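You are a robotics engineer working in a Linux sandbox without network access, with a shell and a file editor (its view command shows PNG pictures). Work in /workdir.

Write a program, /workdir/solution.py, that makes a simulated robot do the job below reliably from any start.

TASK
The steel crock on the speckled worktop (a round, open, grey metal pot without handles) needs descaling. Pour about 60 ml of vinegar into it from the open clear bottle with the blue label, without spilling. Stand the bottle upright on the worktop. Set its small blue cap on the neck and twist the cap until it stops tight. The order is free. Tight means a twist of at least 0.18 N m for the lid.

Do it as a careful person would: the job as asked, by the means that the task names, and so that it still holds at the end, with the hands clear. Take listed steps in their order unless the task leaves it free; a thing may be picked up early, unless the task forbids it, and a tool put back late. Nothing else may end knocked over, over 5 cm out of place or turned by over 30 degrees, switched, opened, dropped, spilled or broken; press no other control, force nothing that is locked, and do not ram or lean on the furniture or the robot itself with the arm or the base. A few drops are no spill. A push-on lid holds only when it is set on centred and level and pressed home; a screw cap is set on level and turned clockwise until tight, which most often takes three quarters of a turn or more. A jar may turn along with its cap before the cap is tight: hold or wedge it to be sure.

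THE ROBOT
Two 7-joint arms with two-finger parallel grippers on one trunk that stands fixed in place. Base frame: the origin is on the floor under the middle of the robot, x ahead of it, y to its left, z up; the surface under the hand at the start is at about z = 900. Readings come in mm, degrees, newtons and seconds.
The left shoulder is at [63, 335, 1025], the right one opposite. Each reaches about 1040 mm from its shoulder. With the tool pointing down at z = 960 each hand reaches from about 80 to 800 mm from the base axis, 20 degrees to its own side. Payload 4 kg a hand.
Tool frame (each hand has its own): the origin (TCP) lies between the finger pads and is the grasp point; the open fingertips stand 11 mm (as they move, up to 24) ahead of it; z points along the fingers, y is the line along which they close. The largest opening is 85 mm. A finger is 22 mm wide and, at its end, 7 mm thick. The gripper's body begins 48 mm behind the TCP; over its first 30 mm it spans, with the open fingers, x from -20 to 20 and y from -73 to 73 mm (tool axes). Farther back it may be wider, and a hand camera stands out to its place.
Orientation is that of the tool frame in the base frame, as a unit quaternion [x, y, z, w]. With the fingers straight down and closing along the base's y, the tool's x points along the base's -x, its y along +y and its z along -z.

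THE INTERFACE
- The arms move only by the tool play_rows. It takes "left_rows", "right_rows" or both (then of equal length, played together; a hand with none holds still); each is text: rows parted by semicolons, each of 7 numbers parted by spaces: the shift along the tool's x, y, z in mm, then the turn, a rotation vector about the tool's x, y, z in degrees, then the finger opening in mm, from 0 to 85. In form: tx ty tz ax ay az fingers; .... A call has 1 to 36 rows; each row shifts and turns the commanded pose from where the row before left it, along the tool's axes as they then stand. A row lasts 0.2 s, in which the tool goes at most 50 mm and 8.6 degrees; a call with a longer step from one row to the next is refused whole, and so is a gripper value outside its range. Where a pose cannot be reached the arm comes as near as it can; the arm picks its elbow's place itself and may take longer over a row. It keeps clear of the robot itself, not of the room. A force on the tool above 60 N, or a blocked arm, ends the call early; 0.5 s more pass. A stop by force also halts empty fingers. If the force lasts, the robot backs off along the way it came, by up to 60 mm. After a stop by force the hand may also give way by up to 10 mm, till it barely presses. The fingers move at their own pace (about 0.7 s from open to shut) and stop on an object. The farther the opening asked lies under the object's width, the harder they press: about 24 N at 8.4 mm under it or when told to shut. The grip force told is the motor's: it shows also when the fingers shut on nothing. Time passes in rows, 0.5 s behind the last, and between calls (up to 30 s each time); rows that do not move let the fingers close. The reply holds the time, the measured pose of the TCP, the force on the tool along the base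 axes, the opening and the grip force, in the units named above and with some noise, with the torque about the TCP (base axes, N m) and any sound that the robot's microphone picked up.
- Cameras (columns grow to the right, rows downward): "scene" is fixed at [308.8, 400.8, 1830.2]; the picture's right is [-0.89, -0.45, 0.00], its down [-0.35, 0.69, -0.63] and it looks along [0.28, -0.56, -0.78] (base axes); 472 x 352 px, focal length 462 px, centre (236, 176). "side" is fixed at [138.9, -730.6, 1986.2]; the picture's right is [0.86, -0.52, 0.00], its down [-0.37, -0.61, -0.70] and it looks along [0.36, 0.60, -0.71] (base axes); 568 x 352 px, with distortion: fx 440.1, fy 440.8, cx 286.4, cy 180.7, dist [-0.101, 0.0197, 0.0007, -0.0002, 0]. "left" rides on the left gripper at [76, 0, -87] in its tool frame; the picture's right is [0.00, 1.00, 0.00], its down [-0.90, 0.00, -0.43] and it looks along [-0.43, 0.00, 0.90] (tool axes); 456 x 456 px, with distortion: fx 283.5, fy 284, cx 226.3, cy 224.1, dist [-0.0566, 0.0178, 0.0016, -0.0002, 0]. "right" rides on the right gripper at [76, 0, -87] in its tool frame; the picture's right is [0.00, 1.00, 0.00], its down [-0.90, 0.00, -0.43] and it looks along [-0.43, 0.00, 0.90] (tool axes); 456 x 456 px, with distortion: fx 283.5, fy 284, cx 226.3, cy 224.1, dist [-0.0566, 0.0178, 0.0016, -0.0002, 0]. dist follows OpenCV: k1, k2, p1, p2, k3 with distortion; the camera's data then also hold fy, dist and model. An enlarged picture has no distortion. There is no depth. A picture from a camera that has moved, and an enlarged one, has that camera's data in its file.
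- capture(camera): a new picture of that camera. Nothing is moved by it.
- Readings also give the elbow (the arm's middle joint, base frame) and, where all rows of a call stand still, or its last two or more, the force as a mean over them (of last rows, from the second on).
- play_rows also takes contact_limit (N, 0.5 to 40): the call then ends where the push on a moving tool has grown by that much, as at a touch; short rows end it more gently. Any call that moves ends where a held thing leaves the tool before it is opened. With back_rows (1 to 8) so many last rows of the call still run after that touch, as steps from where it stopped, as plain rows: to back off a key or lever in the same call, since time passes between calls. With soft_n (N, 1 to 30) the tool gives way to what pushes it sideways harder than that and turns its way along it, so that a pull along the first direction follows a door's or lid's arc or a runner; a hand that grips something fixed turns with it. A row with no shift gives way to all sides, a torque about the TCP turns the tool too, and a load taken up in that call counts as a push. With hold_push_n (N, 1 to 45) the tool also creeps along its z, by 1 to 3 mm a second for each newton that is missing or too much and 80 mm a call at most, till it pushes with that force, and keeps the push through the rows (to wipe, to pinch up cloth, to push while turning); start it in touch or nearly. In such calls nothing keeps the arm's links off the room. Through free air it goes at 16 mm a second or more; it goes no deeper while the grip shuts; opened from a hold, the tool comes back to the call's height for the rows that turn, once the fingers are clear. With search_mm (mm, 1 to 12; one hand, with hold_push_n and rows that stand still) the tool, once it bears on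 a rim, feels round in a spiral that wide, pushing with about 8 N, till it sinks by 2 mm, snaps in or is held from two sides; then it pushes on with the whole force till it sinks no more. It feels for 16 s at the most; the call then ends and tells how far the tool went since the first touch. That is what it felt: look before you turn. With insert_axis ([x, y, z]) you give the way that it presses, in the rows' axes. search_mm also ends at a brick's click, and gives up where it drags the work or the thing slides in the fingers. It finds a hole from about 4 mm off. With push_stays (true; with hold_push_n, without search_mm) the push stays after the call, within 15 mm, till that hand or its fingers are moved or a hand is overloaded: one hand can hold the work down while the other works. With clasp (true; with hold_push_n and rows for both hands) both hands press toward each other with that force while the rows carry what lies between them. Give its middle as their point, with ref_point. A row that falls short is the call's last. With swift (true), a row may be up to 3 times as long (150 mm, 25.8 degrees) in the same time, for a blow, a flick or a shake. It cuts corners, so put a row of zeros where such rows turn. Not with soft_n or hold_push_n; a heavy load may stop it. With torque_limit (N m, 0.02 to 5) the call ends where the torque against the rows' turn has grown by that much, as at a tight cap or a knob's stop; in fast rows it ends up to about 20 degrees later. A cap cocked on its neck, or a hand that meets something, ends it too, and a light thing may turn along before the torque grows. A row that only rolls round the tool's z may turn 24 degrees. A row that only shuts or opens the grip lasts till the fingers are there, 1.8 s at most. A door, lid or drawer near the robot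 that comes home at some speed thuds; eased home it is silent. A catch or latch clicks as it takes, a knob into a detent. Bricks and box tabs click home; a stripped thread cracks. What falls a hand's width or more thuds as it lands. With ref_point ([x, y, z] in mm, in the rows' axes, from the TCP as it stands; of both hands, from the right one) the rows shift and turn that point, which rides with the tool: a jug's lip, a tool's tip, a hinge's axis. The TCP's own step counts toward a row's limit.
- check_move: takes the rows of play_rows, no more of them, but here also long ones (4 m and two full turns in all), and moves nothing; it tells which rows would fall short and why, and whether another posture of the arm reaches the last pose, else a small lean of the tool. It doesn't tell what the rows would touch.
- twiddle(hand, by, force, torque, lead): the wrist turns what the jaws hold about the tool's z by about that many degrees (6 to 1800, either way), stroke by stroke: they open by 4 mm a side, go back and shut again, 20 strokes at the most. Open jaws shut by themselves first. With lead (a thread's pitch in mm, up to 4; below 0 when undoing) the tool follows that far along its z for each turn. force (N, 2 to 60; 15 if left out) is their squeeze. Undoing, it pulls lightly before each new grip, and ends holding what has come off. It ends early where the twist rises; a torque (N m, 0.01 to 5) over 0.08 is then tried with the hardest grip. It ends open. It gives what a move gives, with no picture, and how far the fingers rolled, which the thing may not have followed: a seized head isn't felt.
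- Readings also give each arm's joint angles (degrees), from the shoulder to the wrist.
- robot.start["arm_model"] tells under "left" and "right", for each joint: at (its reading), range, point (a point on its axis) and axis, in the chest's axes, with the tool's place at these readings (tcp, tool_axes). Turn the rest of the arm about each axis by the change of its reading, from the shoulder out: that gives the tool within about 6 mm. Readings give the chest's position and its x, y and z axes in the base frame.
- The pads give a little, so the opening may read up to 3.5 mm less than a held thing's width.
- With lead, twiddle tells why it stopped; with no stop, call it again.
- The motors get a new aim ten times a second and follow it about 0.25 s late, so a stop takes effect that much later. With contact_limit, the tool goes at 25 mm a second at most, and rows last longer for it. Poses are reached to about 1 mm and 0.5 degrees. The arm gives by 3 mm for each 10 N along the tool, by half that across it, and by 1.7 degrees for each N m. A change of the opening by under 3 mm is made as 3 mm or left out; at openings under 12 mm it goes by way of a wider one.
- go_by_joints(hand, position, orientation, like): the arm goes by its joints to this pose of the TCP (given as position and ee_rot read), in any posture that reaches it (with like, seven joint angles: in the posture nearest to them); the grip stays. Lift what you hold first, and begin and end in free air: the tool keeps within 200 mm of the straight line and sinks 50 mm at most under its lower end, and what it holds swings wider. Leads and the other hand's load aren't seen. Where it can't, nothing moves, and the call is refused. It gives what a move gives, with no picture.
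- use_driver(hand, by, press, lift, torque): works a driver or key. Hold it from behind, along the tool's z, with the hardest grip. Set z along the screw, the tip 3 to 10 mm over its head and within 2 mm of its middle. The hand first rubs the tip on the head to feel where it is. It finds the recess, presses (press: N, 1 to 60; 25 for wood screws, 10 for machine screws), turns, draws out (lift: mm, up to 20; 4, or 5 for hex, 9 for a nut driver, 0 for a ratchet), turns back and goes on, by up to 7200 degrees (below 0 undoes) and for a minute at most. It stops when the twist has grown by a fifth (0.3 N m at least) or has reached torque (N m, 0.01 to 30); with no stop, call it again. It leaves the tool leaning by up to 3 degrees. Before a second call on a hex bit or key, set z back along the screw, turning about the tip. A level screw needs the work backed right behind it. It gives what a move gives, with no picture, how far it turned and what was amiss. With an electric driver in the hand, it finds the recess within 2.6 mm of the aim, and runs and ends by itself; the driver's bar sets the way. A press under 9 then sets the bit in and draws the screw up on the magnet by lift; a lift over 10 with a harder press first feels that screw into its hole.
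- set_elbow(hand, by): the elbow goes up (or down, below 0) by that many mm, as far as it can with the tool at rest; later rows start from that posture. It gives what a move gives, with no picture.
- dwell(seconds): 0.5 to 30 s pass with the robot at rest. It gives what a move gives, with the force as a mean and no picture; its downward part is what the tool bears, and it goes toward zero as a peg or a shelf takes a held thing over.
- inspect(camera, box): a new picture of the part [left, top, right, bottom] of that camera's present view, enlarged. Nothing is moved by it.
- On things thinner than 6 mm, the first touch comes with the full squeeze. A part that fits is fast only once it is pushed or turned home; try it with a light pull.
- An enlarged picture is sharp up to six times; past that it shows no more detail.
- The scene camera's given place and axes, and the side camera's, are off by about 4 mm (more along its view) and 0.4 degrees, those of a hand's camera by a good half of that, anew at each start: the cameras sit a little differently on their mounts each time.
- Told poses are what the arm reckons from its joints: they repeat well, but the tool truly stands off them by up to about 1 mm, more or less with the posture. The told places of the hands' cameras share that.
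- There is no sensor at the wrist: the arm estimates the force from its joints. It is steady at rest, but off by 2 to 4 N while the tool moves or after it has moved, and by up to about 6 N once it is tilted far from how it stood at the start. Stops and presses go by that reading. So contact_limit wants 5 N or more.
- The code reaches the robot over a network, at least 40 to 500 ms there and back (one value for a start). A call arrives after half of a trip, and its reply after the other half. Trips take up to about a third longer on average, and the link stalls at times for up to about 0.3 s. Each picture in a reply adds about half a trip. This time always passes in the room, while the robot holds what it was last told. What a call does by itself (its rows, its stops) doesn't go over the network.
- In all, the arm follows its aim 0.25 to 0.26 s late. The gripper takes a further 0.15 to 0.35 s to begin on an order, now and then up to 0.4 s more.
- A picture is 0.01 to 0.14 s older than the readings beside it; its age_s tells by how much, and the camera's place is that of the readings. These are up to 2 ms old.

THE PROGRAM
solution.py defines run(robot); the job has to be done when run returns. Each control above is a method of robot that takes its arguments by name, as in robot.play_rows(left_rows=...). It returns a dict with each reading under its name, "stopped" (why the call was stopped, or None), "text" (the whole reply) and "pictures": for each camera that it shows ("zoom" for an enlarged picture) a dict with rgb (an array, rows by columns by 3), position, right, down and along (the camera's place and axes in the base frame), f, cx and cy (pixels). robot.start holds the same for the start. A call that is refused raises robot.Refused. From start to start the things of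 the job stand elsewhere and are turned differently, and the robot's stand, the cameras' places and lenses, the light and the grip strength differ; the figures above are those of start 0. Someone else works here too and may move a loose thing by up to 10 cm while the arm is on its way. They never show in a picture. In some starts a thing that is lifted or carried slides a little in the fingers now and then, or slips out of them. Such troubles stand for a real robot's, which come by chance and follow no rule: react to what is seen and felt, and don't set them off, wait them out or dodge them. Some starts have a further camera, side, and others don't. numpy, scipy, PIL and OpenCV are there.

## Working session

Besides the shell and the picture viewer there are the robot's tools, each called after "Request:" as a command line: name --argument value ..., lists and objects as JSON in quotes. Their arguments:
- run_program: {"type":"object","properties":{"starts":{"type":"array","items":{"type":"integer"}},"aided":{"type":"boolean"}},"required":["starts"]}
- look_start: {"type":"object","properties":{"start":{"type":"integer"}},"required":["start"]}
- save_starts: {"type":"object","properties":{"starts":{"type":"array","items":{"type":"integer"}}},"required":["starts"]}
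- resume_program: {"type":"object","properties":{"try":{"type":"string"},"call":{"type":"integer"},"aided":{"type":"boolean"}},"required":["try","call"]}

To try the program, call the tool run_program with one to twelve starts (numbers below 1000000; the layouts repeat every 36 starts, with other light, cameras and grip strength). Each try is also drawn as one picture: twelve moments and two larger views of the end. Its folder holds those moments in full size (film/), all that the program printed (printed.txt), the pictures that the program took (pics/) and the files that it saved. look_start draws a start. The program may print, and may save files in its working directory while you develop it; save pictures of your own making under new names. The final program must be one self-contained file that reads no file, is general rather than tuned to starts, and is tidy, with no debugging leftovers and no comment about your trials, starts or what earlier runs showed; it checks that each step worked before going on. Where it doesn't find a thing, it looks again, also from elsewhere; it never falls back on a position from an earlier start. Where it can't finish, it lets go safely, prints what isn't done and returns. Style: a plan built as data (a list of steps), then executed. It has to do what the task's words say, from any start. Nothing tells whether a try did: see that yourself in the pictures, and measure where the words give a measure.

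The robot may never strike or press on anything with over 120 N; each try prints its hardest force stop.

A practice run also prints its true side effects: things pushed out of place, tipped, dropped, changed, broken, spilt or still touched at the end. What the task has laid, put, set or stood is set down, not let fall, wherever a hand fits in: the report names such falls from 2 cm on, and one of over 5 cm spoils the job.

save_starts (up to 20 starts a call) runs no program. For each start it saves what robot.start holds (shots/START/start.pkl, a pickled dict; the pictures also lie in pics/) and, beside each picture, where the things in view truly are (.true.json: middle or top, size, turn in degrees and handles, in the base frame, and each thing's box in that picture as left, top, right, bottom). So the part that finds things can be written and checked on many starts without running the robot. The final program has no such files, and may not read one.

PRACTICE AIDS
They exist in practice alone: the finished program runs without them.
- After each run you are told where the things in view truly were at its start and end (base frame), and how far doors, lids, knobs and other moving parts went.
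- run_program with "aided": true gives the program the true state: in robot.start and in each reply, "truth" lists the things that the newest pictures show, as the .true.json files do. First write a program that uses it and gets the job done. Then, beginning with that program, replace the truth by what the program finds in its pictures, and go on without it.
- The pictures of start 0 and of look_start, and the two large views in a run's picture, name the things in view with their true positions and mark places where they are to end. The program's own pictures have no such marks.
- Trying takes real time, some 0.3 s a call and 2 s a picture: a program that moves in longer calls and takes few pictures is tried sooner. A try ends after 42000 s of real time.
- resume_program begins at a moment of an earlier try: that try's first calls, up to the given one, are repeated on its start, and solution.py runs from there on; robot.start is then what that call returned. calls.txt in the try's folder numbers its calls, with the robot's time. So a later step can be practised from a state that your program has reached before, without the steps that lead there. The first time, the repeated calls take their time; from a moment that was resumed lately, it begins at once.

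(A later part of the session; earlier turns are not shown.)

Request:
run_program --starts '[3735,3774,3813,3850,3856,3914,3955,3967,4005,4044,4087,4125]' --aided true

```text
start 3735: the program ran to its end; ended at 387 s after 204 calls; force stops 0; side effects: none; picture: runs/022_start3735/film.png
truly, at the start (base frame, mm): condiment bottle middle [416.0, -55.0, 993.0], turned 164.0 degrees; steel crock middle [866.0, -23.0, 962.0], turned -87.0 degrees; right kitchen unit worktop top [630.0, -518.0, 900.0], turned -90.0 degrees; mug middle [473.0, -288.0, 944.0], turned 79.0 degrees; lid middle [630.0, 20.0, 909.0], turned -90.0 degrees
truly, at the end (base frame, mm): condiment bottle middle [396.0, 68.0, 993.0], turned -175.0 degrees; steel crock middle [866.0, -23.0, 962.0], turned -87.0 degrees; right kitchen unit worktop top [630.0, -518.0, 900.0], turned -90.0 degrees; lid middle [412.0, -358.0, 909.0], turned 149.0 degrees; mug middle [473.0, -288.0, 944.0], turned 79.0 degrees
truly, parts that move: dishwasher program dial turns from 0 (shut) to 240 (open) degrees: 0 at the start, 0 to 0 on the way, 0 at the end; tap spout turns from 0 (shut) to 60 (open) degrees: 0 at the start, 0 to 0 on the way, 0 at the end; tap lever turns from 0 (shut) to 40 (open) degrees: 0 at the start, 0 to 0 on the way, 0 at the end
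take the cap: stopped in row 13 (right hand): the held thing left the tool; the commanded pose is now the measured one
take the cap: the cap has fallen over
take the cap: the cap is not in the fingers
set the cap on the neck: stopped in row 7 (right hand): the held thing left the tool; the commanded pose is now the measured one
take the cap: the cap has fallen over
turn the cap the right way up: neither hand has a free way
turn the cap the right way up: neither hand has a free way
Not done: set the cap on the neck; twist the cap tight; let go

start 3774: the program ran to its end; ended at 604 s after 319 calls; force stops 0; side effects: none; picture: runs/022_start3774/film.png
truly, at the start (base frame, mm): condiment bottle middle [512.0, -187.0, 993.0], turned -96.0 degrees; steel crock middle [768.0, 89.0, 962.0], turned -67.0 degrees; right kitchen unit worktop top [630.0, -518.0, 900.0], turned -90.0 degrees; lid middle [630.0, 20.0, 909.0], turned -90.0 degrees
truly, at the end (base frame, mm): condiment bottle middle [395.0, -431.0, 993.0], turned -33.0 degrees; steel crock middle [768.0, 89.0, 962.0], turned -67.0 degrees; right kitchen unit worktop top [630.0, -518.0, 900.0], turned -90.0 degrees; lid middle [395.0, -431.0, 1080.0], turned -126.0 degrees; mug middle [473.0, -519.0, 944.0], turned 79.0 degrees
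truly, parts that move: tap spout turns from 0 (shut) to 60 (open) degrees: 0 at the start, 0 to 0 on the way, 0 at the end; top kitchen unit pan drawer slides from 0 (shut) to 475 (open) mm: 0 at the start, 0 to 0 on the way, 0 at the end; tap lever turns from 0 (shut) to 40 (open) degrees: 0 at the start, 0 to 0 on the way, 0 at the end
take the cap: the cap is not in the fingers
take the cap: the cap is not to be seen
EMULATED SLIDE
stand the bottle on the worktop: the bottle slid in the fingers
take the bottle: the bottle slid in the fingers
take the bottle: the bottle slid in the fingers
take the cap: stopped in row 5 (right hand): the held thing left the tool; the commanded pose is now the measured one
Done.

start 3813: the program ran to its end; ended at 329 s after 169 calls; force stops 0; side effects: vinegar/cap on the floor; picture: runs/022_start3813/film.png
truly, at the start (base frame, mm): condiment bottle middle [347.0, -103.0, 993.0], turned -3.0 degrees; steel crock middle [852.0, 133.0, 962.0], turned -99.0 degrees; right kitchen unit worktop top [630.0, -518.0, 900.0], turned -90.0 degrees; mug middle [473.0, -371.0, 944.0], turned 79.0 degrees; lid middle [630.0, 20.0, 909.0], turned -90.0 degrees
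truly, at the end (base frame, mm): condiment bottle middle [348.0, -103.0, 993.0], turned -3.0 degrees; steel crock middle [852.0, 133.0, 962.0], turned -99.0 degrees; right kitchen unit worktop top [630.0, -518.0, 900.0], turned -90.0 degrees; mug middle [473.0, -371.0, 944.0], turned 79.0 degrees; tumbler middle [730.0, -103.0, 1558.0], turned 172.0 degrees; tumbler middle [730.0, -191.0, 1558.0], turned 11.0 degrees
truly, parts that move: tap spout turns from 0 (shut) to 60 (open) degrees: 0 at the start, 0 to 0 on the way, 0 at the end; dishwasher program dial turns from 0 (shut) to 240 (open) degrees: 0 at the start, 0 to 0 on the way, 0 at the end
take the cap: the cap is not in the fingers
take the cap: the cap is not to be seen
find the things: the cap is not to be seen
Not done: take the cap; set the cap on the neck; twist the cap tight; let go

start 3850: the program ran to its end; ended at 428 s after 242 calls; force stops 0; side effects: none; picture: runs/022_start3850/film.png
truly, at the start (base frame, mm): condiment bottle middle [591.0, -205.0, 993.0], turned -15.0 degrees; steel crock middle [666.0, 150.0, 962.0], turned 105.0 degrees; right kitchen unit worktop top [580.0, -518.0, 900.0], turned -90.0 degrees; mug middle [306.0, -413.0, 944.0], turned 79.0 degrees; lid middle [580.0, 20.0, 909.0], turned -90.0 degrees
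truly, at the end (base frame, mm): condiment bottle middle [382.0, -279.0, 993.0], turned 16.0 degrees; steel crock middle [666.0, 150.0, 962.0], turned 105.0 degrees; right kitchen unit worktop top [580.0, -518.0, 900.0], turned -90.0 degrees; lid middle [382.0, -279.0, 1080.0], turned -160.0 degrees; mug middle [306.0, -413.0, 944.0], turned 79.0 degrees
truly, parts that move: tap spout turns from 0 (shut) to 60 (open) degrees: 0 at the start, 0 to 0 on the way, 0 at the end
EMULATED SLIDE
stand the bottle on the worktop: the bottle slid in the fingers
take the cap: the cap is not in the fingers
take the cap: the cap has fallen over
Done.

start 3856: the program ran to its end; ended at 695 s after 287 calls; force stops 0; side effects: none; picture: runs/022_start3856/film.png
truly, at the start (base frame, mm): condiment bottle middle [501.0, -462.0, 993.0], turned 36.0 degrees; steel crock middle [730.0, -202.0, 962.0], turned -123.0 degrees; right kitchen unit worktop top [630.0, -518.0, 900.0], turned -90.0 degrees; lid middle [630.0, 20.0, 909.0], turned -90.0 degrees; mug middle [473.0, -603.0, 944.0], turned 79.0 degrees
truly, at the end (base frame, mm): condiment bottle middle [513.0, 168.0, 993.0], turned -168.0 degrees; steel crock middle [730.0, -202.0, 962.0], turned -123.0 degrees; right kitchen unit worktop top [630.0, -518.0, 900.0], turned -90.0 degrees; lid middle [513.0, 168.0, 1080.0], turned 58.0 degrees; dishwasher program dial middle [333.0, -105.0, 777.0], turned to 0.0 degrees (shut 0.0, open 240.0)
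truly, parts that move: top kitchen unit pan drawer slides from 0 (shut) to 475 (open) mm: 0 at the start, 0 to 0 on the way, 0 at the end; dishwasher program dial turns from 0 (shut) to 240 (open) degrees: 0 at the start, 0 to 0 on the way, 0 at the end; tap spout turns from 0 (shut) to 60 (open) degrees: 0 at the start, 0 to 0 on the way, 0 at the end
EMULATED SLIDE
stand the bottle on the worktop: the bottle slid in the fingers
take the cap: the cap is not in the fingers
take the cap: the cap has fallen over
take the cap: there is no free way with the cap
Done.

start 3914: the program ran to its end; ended at 408 s after 224 calls; force stops 0; side effects: none; picture: runs/022_start3914/film.png
truly, at the start (base frame, mm): condiment bottle middle [307.0, -45.0, 993.0], turned 81.0 degrees; steel crock middle [784.0, 157.0, 962.0], turned 23.0 degrees; right kitchen unit worktop top [580.0, -518.0, 900.0], turned -90.0 degrees; lid middle [580.0, 20.0, 909.0], turned -90.0 degrees; mug middle [376.0, -413.0, 944.0], turned 79.0 degrees; tumbler middle [680.0, -103.0, 1558.0], turned 172.0 degrees
truly, at the end (base frame, mm): condiment bottle middle [307.0, -44.0, 993.0], turned 81.0 degrees; steel crock middle [784.0, 157.0, 962.0], turned 23.0 degrees; tumbler middle [680.0, -191.0, 1558.0], turned 11.0 degrees; lid middle [510.0, -84.0, 909.0], turned 27.0 degrees; tumbler middle [680.0, -103.0, 1558.0], turned 172.0 degrees; wine glass middle [680.0, -270.0, 1600.0], turned -14.0 degrees; wine glass middle [680.0, -355.0, 1600.0], turned 57.0 degrees; tumbler middle [680.0, -15.0, 1558.0], turned 112.0 degrees; highball glass middle [790.0, -103.0, 1578.0], turned 116.0 degrees; dishwasher program dial middle [283.0, -105.0, 777.0], turned to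 0.0 degrees (shut 0.0, open 240.0); tumbler middle [790.0, -15.0, 1558.0], turned -80.0 degrees
truly, parts that move: dishwasher program dial turns from 0 (shut) to 240 (open) degrees: 0 at the start, 0 to 0 on the way, 0 at the end; tap spout turns from 0 (shut) to 60 (open) degrees: 0 at the start, 0 to 0 on the way, 0 at the end; tap lever turns from 0 (shut) to 40 (open) degrees: 0 at the start, 0 to 0 on the way, 0 at the end
take the bottle: the bottle is not where it was
take the bottle: the bottle is not where it was
take the bottle: the bottle is not where it was
take the bottle: the bottle is not where it was
take the bottle: the bottle is not where it was
take the bottle: there is no free way to the bottle
take the cap: the cap is not in the fingers
take the cap: the cap has fallen over
take the bottle: there is no free way to the bottle
take the bottle: the bottle is not where it was
Not done: take the cap; set the cap on the neck; twist the cap tight; let go

start 3955: the program ran to its end; ended at 685 s after 370 calls; force stops 0; side effects: none; picture: runs/022_start3955/film.png
truly, at the start (base frame, mm): condiment bottle middle [644.0, -257.0, 993.0], turned -171.0 degrees; steel crock middle [674.0, -110.0, 962.0], turned -163.0 degrees; right kitchen unit worktop top [680.0, -518.0, 900.0], turned -90.0 degrees; lid middle [680.0, 20.0, 909.0], turned -90.0 degrees
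truly, at the end (base frame, mm): condiment bottle middle [525.0, 179.0, 993.0], turned -110.0 degrees; steel crock middle [674.0, -110.0, 962.0], turned -163.0 degrees; right kitchen unit worktop top [680.0, -518.0, 900.0], turned -90.0 degrees; lid middle [525.0, 179.0, 1080.0], turned 130.0 degrees; dishwasher program dial middle [383.0, -105.0, 777.0], turned to 0.0 degrees (shut 0.0, open 240.0)
truly, parts that move: tap spout turns from 0 (shut) to 60 (open) degrees: 0 at the start, 0 to 0 on the way, 0 at the end; tap lever turns from 0 (shut) to 40 (open) degrees: 0 at the start, 0 to 0 on the way, 0 at the end; dishwasher program dial turns from 0 (shut) to 240 (open) degrees: 0 at the start, 0 to 0 on the way, 0 at the end; top kitchen unit pan drawer slides from 0 (shut) to 475 (open) mm: 0 at the start, 0 to 0 on the way, 0 at the end; right sliding glass door slides from 0 (shut) to 700 (open) mm: 0 at the start, 0 to 0 on the way, 0 at the end
take the bottle: the bottle slid in the fingers
take the bottle: there is no free way to the bottle
take the bottle: the bottle slid in the fingers
take the bottle: the bottle slid in the fingers
EMULATED SLIDE
stand the bottle on the worktop: the bottle slid in the fingers
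take the cap: stopped in row 10 (left hand): the held thing left the tool; the commanded pose is now the measured one
take the cap: the cap has fallen over
stand the bottle on the worktop: the bottle slid in the fingers
take the bottle: the bottle slid in the fingers
take the cap: the cap is not in the fingers
Done.

start 3967: the program ran to its end; ended at 348 s after 180 calls; force stops 0; side effects: none; picture: runs/022_start3967/film.png
truly, at the start (base frame, mm): condiment bottle middle [390.0, -116.0, 993.0], turned 139.0 degrees; steel crock middle [623.0, -227.0, 962.0], turned 98.0 degrees; right kitchen unit worktop top [580.0, -518.0, 900.0], turned -90.0 degrees; lid middle [580.0, 20.0, 909.0], turned -90.0 degrees; mug middle [423.0, -547.0, 944.0], turned 79.0 degrees
truly, at the end (base frame, mm): condiment bottle middle [420.0, -28.0, 993.0], turned 147.0 degrees; steel crock middle [623.0, -227.0, 962.0], turned 98.0 degrees; right kitchen unit worktop top [580.0, -518.0, 900.0], turned -90.0 degrees; lid middle [420.0, -28.0, 1080.0], turned -27.0 degrees; dishwasher program dial middle [283.0, -105.0, 777.0], turned to 0.0 degrees (shut 0.0, open 240.0)
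truly, parts that move: dishwasher program dial turns from 0 (shut) to 240 (open) degrees: 0 at the start, 0 to 0 on the way, 0 at the end; tap spout turns from 0 (shut) to 60 (open) degrees: 0 at the start, 0 to 0 on the way, 0 at the end
EMULATED SLIDE
take the cap: the cap is not in the fingers
take the cap: the cap has fallen over
Done.

start 4005: the program ran to its end; ended at 715 s after 375 calls; force stops 0; side effects: none; picture: runs/022_start4005/film.png
truly, at the start (base frame, mm): condiment bottle middle [431.0, -86.0, 993.0], turned 96.0 degrees; steel crock middle [662.0, -149.0, 962.0], turned -5.0 degrees; right kitchen unit worktop top [630.0, -518.0, 900.0], turned -90.0 degrees; lid middle [630.0, 20.0, 909.0], turned -90.0 degrees
truly, at the end (base frame, mm): condiment bottle middle [518.0, 218.0, 993.0], turned 28.0 degrees; steel crock middle [662.0, -149.0, 962.0], turned -5.0 degrees; right kitchen unit worktop top [630.0, -518.0, 900.0], turned -90.0 degrees; lid middle [518.0, 218.0, 1080.0], turned -144.0 degrees; tap spout middle [792.0, 549.0, 1172.0], turned to 0.0 degrees (shut 0.0, open 60.0)
truly, parts that move: tap spout turns from 0 (shut) to 60 (open) degrees: 0 at the start, 0 to 0 on the way, 0 at the end; tap lever turns from 0 (shut) to 40 (open) degrees: 0 at the start, 0 to 0 on the way, 0 at the end
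take the bottle: the bottle slid in the fingers
take the cap: stopped in row 6 (right hand): the held thing left the tool; the commanded pose is now the measured one
take the cap: there is no free way with the cap
EMULATED SLIDE
stand the bottle on the worktop: the bottle slid in the fingers
take the cap: the cap is not in the fingers
take the cap: the cap has fallen over
turn the cap the right way up: stopped in row 6 (right hand): the held thing left the tool; the commanded pose is now the measured one
Done.

start 4044: the program ran to its end; ended at 501 s after 254 calls; force stops 0; side effects: none; picture: runs/022_start4044/film.png
truly, at the start (base frame, mm): condiment bottle middle [545.0, 145.0, 993.0], turned 5.0 degrees; steel crock middle [786.0, 257.0, 962.0], turned -90.0 degrees; right kitchen unit worktop top [580.0, -468.0, 900.0], turned -90.0 degrees; lid middle [580.0, 70.0, 909.0], turned -90.0 degrees; tumbler middle [680.0, -53.0, 1558.0], turned 172.0 degrees; tumbler middle [680.0, 35.0, 1558.0], turned 113.0 degrees; tumbler middle [680.0, -141.0, 1558.0], turned 11.0 degrees
truly, at the end (base frame, mm): condiment bottle middle [383.0, 265.0, 993.0], turned -32.0 degrees; steel crock middle [786.0, 257.0, 962.0], turned -90.0 degrees; lid middle [383.0, 265.0, 1080.0], turned 80.0 degrees; dishwasher program dial middle [283.0, -55.0, 777.0], turned to 0.0 degrees (shut 0.0, open 240.0)
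truly, parts that move: dishwasher program dial turns from 0 (shut) to 240 (open) degrees: 0 at the start, 0 to 0 on the way, 0 at the end; tap spout turns from 0 (shut) to 60 (open) degrees: 0 at the start, 0 to 0 on the way, 0 at the end; tap lever turns from 0 (shut) to 40 (open) degrees: 0 at the start, 0 to 0 on the way, 0 at the end
EMULATED SLIDE
stand the bottle on the worktop: the bottle slid in the fingers
take the cap: the cap is not in the fingers
take the cap: the cap has fallen over
set the cap on the neck: the cap did not sink onto the neck
set the cap on the neck: the cap did not sink onto the neck
Done.

start 4087: the program ran to its end; ended at 510 s after 240 calls; force stops 0; side effects: none; picture: runs/022_start4087/film.png
truly, at the start (base frame, mm): condiment bottle middle [652.0, 292.0, 993.0], turned -127.0 degrees; steel crock middle [740.0, 102.0, 962.0], turned -2.0 degrees; right kitchen unit worktop top [630.0, -468.0, 900.0], turned -90.0 degrees; mug middle [473.0, -226.0, 944.0], turned 80.0 degrees; lid middle [630.0, 70.0, 909.0], turned -90.0 degrees
truly, at the end (base frame, mm): condiment bottle middle [519.0, 170.0, 993.0], turned -167.0 degrees; steel crock middle [740.0, 102.0, 962.0], turned -2.0 degrees; right kitchen unit worktop top [630.0, -468.0, 900.0], turned -90.0 degrees; lid middle [519.0, 170.0, 1080.0], turned -48.0 degrees; dishwasher program dial middle [333.0, -55.0, 777.0], turned to 0.0 degrees (shut 0.0, open 240.0)
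truly, parts that move: tap spout turns from 0 (shut) to 60 (open) degrees: 0 at the start, 0 to 0 on the way, 0 at the end; tap lever turns from 0 (shut) to 40 (open) degrees: 0 at the start, 0 to 0 on the way, 0 at the end; dishwasher program dial turns from 0 (shut) to 240 (open) degrees: 0 at the start, 0 to 0 on the way, 0 at the end
EMULATED SLIDE
stand the bottle on the worktop: the bottle slid in the fingers
take the bottle: there is no free way to the bottle
take the cap: the cap is not in the fingers
take the cap: the cap has fallen over
Done.

start 4125: the program ran to its end; ended at 439 s after 229 calls; force stops 0; side effects: none; picture: runs/022_start4125/film.png
truly, at the start (base frame, mm): condiment bottle middle [355.0, -64.0, 993.0], turned -133.0 degrees; steel crock middle [806.0, -14.0, 962.0], turned 122.0 degrees; right kitchen unit worktop top [630.0, -618.0, 900.0], turned -90.0 degrees; mug middle [473.0, -409.0, 944.0], turned 79.0 degrees; lid middle [630.0, -80.0, 909.0], turned -90.0 degrees
truly, at the end (base frame, mm): condiment bottle middle [356.0, -68.0, 993.0], turned -136.0 degrees; steel crock middle [806.0, -14.0, 962.0], turned 122.0 degrees; right kitchen unit worktop top [630.0, -618.0, 900.0], turned -90.0 degrees; lid middle [356.0, -68.0, 1080.0], turned -167.0 degrees; dishwasher program dial middle [333.0, -205.0, 777.0], turned to 0.0 degrees (shut 0.0, open 240.0); mug middle [473.0, -409.0, 944.0], turned 79.0 degrees
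truly, parts that move: dishwasher program dial turns from 0 (shut) to 240 (open) degrees: 0 at the start, 0 to 0 on the way, 0 at the end; tap spout turns from 0 (shut) to 60 (open) degrees: 0 at the start, 0 to 0 on the way, 0 at the end; tap lever turns from 0 (shut) to 40 (open) degrees: 0 at the start, 0 to 0 on the way, 0 at the end
take the cap: the cap is not in the fingers
take the cap: the cap has fallen over
take the bottle: the bottle slid in the fingers
Done.
```

```bash
cd /workdir; sed -n '/== take the bottle/,$p' runs/022_start3914/diag.txt | cut -c1-170 | head -50; grep -h "REFUSED\|SHORT" runs/022_*/diag.txt | cut -c1-220 | sed -E 's/^[0-9]+ //' | sort | uniq -c | sort -rn | head -20
```

```text
29 == take the bottle t 36.2 real 166
29 choose_hand left safe 1.50 -120.0 None None None
39 guesses bottle ['0.36']
41 guesses bottle ['0.36']
42 guesses bottle ['0.24']
42 sight left bottle False [0.8 0.8]
42 FAILED the bottle is not where it was
42 == free the hands t 61.0 real 288
42 == find the things t 61.0 real 288
47 guesses bottle ['0.83']
47 sight left bottle True [-0.5 -9.2]
47 == turn the cap the right way up t 69.1 real 332
47 == take the bottle t 69.1 real 332
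47 choose_hand left safe 1.50 -120.0 None None None
57 guesses bottle ['0.36']
59 guesses bottle ['0.36']
60 guesses bottle ['0.23']
60 sight left bottle False [-0.5 -9.2]
60 FAILED the bottle is not where it was
60 == free the hands t 94.8 real 456
60 == find the things t 94.8 real 456
64 guesses bottle ['0.84']
64 sight left bottle True [-0.5 -9. ]
64 == turn the cap the right way up t 102.2 real 493
64 == take the bottle t 102.2 real 493
64 choose_hand left safe 1.50 -120.0 None None None
69 guesses bottle ['0.37']
71 guesses bottle ['0.23']
72 guesses bottle ['0.37']
72 sight left bottle False [-0.5 -9. ]
72 FAILED the bottle is not where it was
72 == free the hands t 112.0 real 544
72 == find the things t 112.0 real 544
76 guesses bottle ['0.84']
76 sight left bottle True [-0.5 -9.2]
76 == turn the cap the right way up t 119.3 real 571
76 == take the bottle t 119.3 real 571
76 choose_hand left safe 1.50 -120.0 None None None
84 guesses bottle ['0.36']
86 guesses bottle ['0.37']
87 guesses bottle ['0.23']
87 sight left bottle False [-0.5 -9.2]
87 FAILED the bottle is not where it was
87 == free the hands t 138.4 real 649
87 == find the things t 138.4 real 649
91 guesses bottle ['0.78']
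91 sight left bottle True [-2.5 -7.5]
91 == turn the cap the right way up t 144.4 real 672
91 == take the bottle t 144.4 real 672
91 choose_hand left safe 1.50 -120.0 None None None
      1 SHORT row 4 (row 4: joint 6 at its end (1 is at the shoulder); short by 7.0 mm and 4.0 degrees)
      1 REFUSED [-27.3  -3.2   2.3  81.4  11.9  77.2 -74.4] go_by_joints was refused: it found no way there; nothing moved
      1 REFUSED [ 82.6  12.   45.2 113.2  97.9 -61.7 -21.5] go_by_joints was refused: it found no way there; nothing moved
      1 REFUSED [ 80.4  14.9  44.7 107.3  96.1 -78.5 -50.9] go_by_joints was refused: it found no way there; nothing moved
      1 REFUSED [ 73.2  14.5  31.8 112.6  95.2 -67.7 -25. ] go_by_joints was refused: it found no way there; nothing moved
      1 REFUSED [ 56.4  31.2  39.   90.1  26.7 -45.4 -21.4] go_by_joints was refused: it found no way there; nothing moved
      1 REFUSED [ 53.3  14.7  -6.4  72.7 -50.3  -8.4  88.5] go_by_joints was refused: it found no way there; nothing moved
      1 REFUSED [ 49.4  37.1  15.4  72.  -72.8 -47.6  78.4] go_by_joints was refused: it found no way there; nothing moved
      1 REFUSED [ 38.2  87.8  -9.2  72.7 -29.3 -58.7  11.5] go_by_joints was refused: it found no way there; nothing moved
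```

```bash
cd /workdir; for d in runs/022_*; do echo "== ${d##*start}"; grep -E "turn_cap_over|since touch|stop: 7|NO VIEW" $d/diag.txt | cut -c1-150 | sed 's/the force on the tool changed.*much//'; done
```

```text
== 3735
88 turn_cap_over {'yaw': -90.0, 'pitch': 33.0, 'swivel': 150.0, 'tip': 90.0, 'spot': [517.0, 120.0, 0.1], 'safe': 1.5}
112 turn_cap_over {'yaw': -120.0, 'pitch': 123.0, 'swivel': 30.0, 'tip': -90.0, 'spot': [517.0, 120.0, 0.0], 'safe': 0.0}
== 3774
117 turn_cap_over {'yaw': 0.0, 'pitch': 33.0, 'swivel': 30.0, 'tip': 90.0, 'spot': [477.0, 20.0, 0.1], 'safe': 1.5}
141 turn_cap_over {'yaw': -150.0, 'pitch': 123.0, 'swivel': 30.0, 'tip': -90.0, 'spot': [472.0, 9.8, 0.0], 'safe': 1.5}
286 since touch [-0.3, 0.3, -11.7]
== 3813
== 3850
45 stop: 7 stopped in row 6 (left hand):  [0.4, -2.0, 6.6] [0.2, -2.4, -2.4] bottle [ 474. -272.  900.] 0
134 turn_cap_over {'yaw': -60.0, 'pitch': 33.0, 'swivel': 0.0, 'tip': 90.0, 'spot': [542.0, -130.0, 0.1], 'safe': 1.5}
160 turn_cap_over {'yaw': 300.0, 'pitch': 33.0, 'swivel': -150.0, 'tip': 90.0, 'spot': [535.9, -122.7, 0.0], 'safe': 1.5}
210 since touch [0.8, 0.8, -11.3]
== 3856
50 stop: 7 stopped in row 5 (right hand): the force on the tool changed by as muc [-0.6, 0.5, 0.3] [3.9, -1.0, 3.1] bottle [ 529. -279.  900.] 0
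133 turn_cap_over {'yaw': -30.0, 'pitch': 33.0, 'swivel': 0.0, 'tip': 90.0, 'spot': [512.0, -80.0, 0.0], 'safe': 1.0}
157 turn_cap_over {'yaw': 150.0, 'pitch': 123.0, 'swivel': -30.0, 'tip': -90.0, 'spot': [500.1, -77.6, 0.0], 'safe': 1.5}
253 since touch [-0.4, 3.0, -11.4]
== 3914
174 turn_cap_over {'yaw': 90.0, 'pitch': 33.0, 'swivel': 0.0, 'tip': 90.0, 'spot': [502.0, -80.0, 0.0], 'safe': 1.5}
200 turn_cap_over {'yaw': 90.0, 'pitch': 33.0, 'swivel': 150.0, 'tip': 90.0, 'spot': [506.9, -86.4, 0.0], 'safe': 1.5}
== 3955
185 turn_cap_over {'yaw': -30.0, 'pitch': 33.0, 'swivel': -30.0, 'tip': 90.0, 'spot': [482.0, -80.0, 0.1], 'safe': 1.1}
208 turn_cap_over {'yaw': 120.0, 'pitch': 123.0, 'swivel': 0.0, 'tip': -90.0, 'spot': [481.8, -72.6, 0.0], 'safe': 1.5}
336 since touch [-0.3, 0.0, -0.2]
== 3967
97 turn_cap_over {'yaw': 90.0, 'pitch': 33.0, 'swivel': 60.0, 'tip': 90.0, 'spot': [467.0, -180.0, 0.1], 'safe': 0.8}
147 since touch [-0.8, 1.0, -11.5]
== 4005
113 stop: 7 stopped in row 2 (right hand): the force on the tool changed by as muc [0.1, 1.3, 0.1] [-0.1, 4.5, 0.0] bottle [434. -88. 900.] 0
196 turn_cap_over {'yaw': 60.0, 'pitch': 33.0, 'swivel': 60.0, 'tip': 90.0, 'spot': [517.0, -130.0, 0.1], 'safe': 1.5}
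217 turn_cap_over {'yaw': 120.0, 'pitch': 114.0, 'swivel': -30.0, 'tip': 0.0, 'spot': [517.0, -80.0, 0.1], 'safe': 1.5}
264 turn_cap_over {'yaw': 60.0, 'pitch': 33.0, 'swivel': 30.0, 'tip': 90.0, 'spot': [517.0, -80.0, 0.0], 'safe': 1.4}
289 turn_cap_over {'yaw': -90.0, 'pitch': 123.0, 'swivel': 60.0, 'tip': -90.0, 'spot': [517.0, -130.0, 0.0], 'safe': 0.4}
343 since touch [-0.1, -3.5, -11.3]
== 4044
110 look_from right [330, 130, 530] NO VIEW
131 turn_cap_over {'yaw': 30.0, 'pitch': 33.0, 'swivel': 0.0, 'tip': 90.0, 'spot': [502.0, 70.0, 0.1], 'safe': 1.2}
154 turn_cap_over {'yaw': -150.0, 'pitch': 123.0, 'swivel': 30.0, 'tip': -90.0, 'spot': [497.8, 57.3, 0.0], 'safe': 1.5}
204 since touch [0.0, 0.0, 0.0]
211 since touch [0.6, 0.4, 0.0]
218 since touch [2.5, 3.8, -11.2]
== 4087
133 turn_cap_over {'yaw': 150.0, 'pitch': 123.0, 'swivel': 0.0, 'tip': -90.0, 'spot': [437.0, -30.0, 0.1], 'safe': 1.5}
155 turn_cap_over {'yaw': 150.0, 'pitch': 123.0, 'swivel': 0.0, 'tip': -90.0, 'spot': [437.0, -30.0, 0.0], 'safe': 1.5}
205 since touch [-0.6, 0.7, -11.4]
== 4125
101 turn_cap_over {'yaw': -180.0, 'pitch': 123.0, 'swivel': -60.0, 'tip': -90.0, 'spot': [517.0, -130.0, 0.1], 'safe': 1.5}
122 turn_cap_over {'yaw': 120.0, 'pitch': 123.0, 'swivel': 0.0, 'tip': -90.0, 'spot': [516.7, -123.4, 0.0], 'safe': 1.2}
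196 since touch [-0.7, -0.1, 0.0]
```

```bash
cd /workdir && ls && wc -l src/* && cat build.sh
```

```text
bak
build.sh
dev
mont.py
pics
runs
shots
solution.py
src
start0
summ.py
v
  404 src/core.py
   82 src/picture.py
  100 src/plan.py
  108 src/rig.py
  635 src/steps.py
  226 src/vision.py
 1555 total
#!/bin/sh
cd /workdir; cat src/core.py src/picture.py src/vision.py src/rig.py src/plan.py src/steps.py "$@" > solution.py
```

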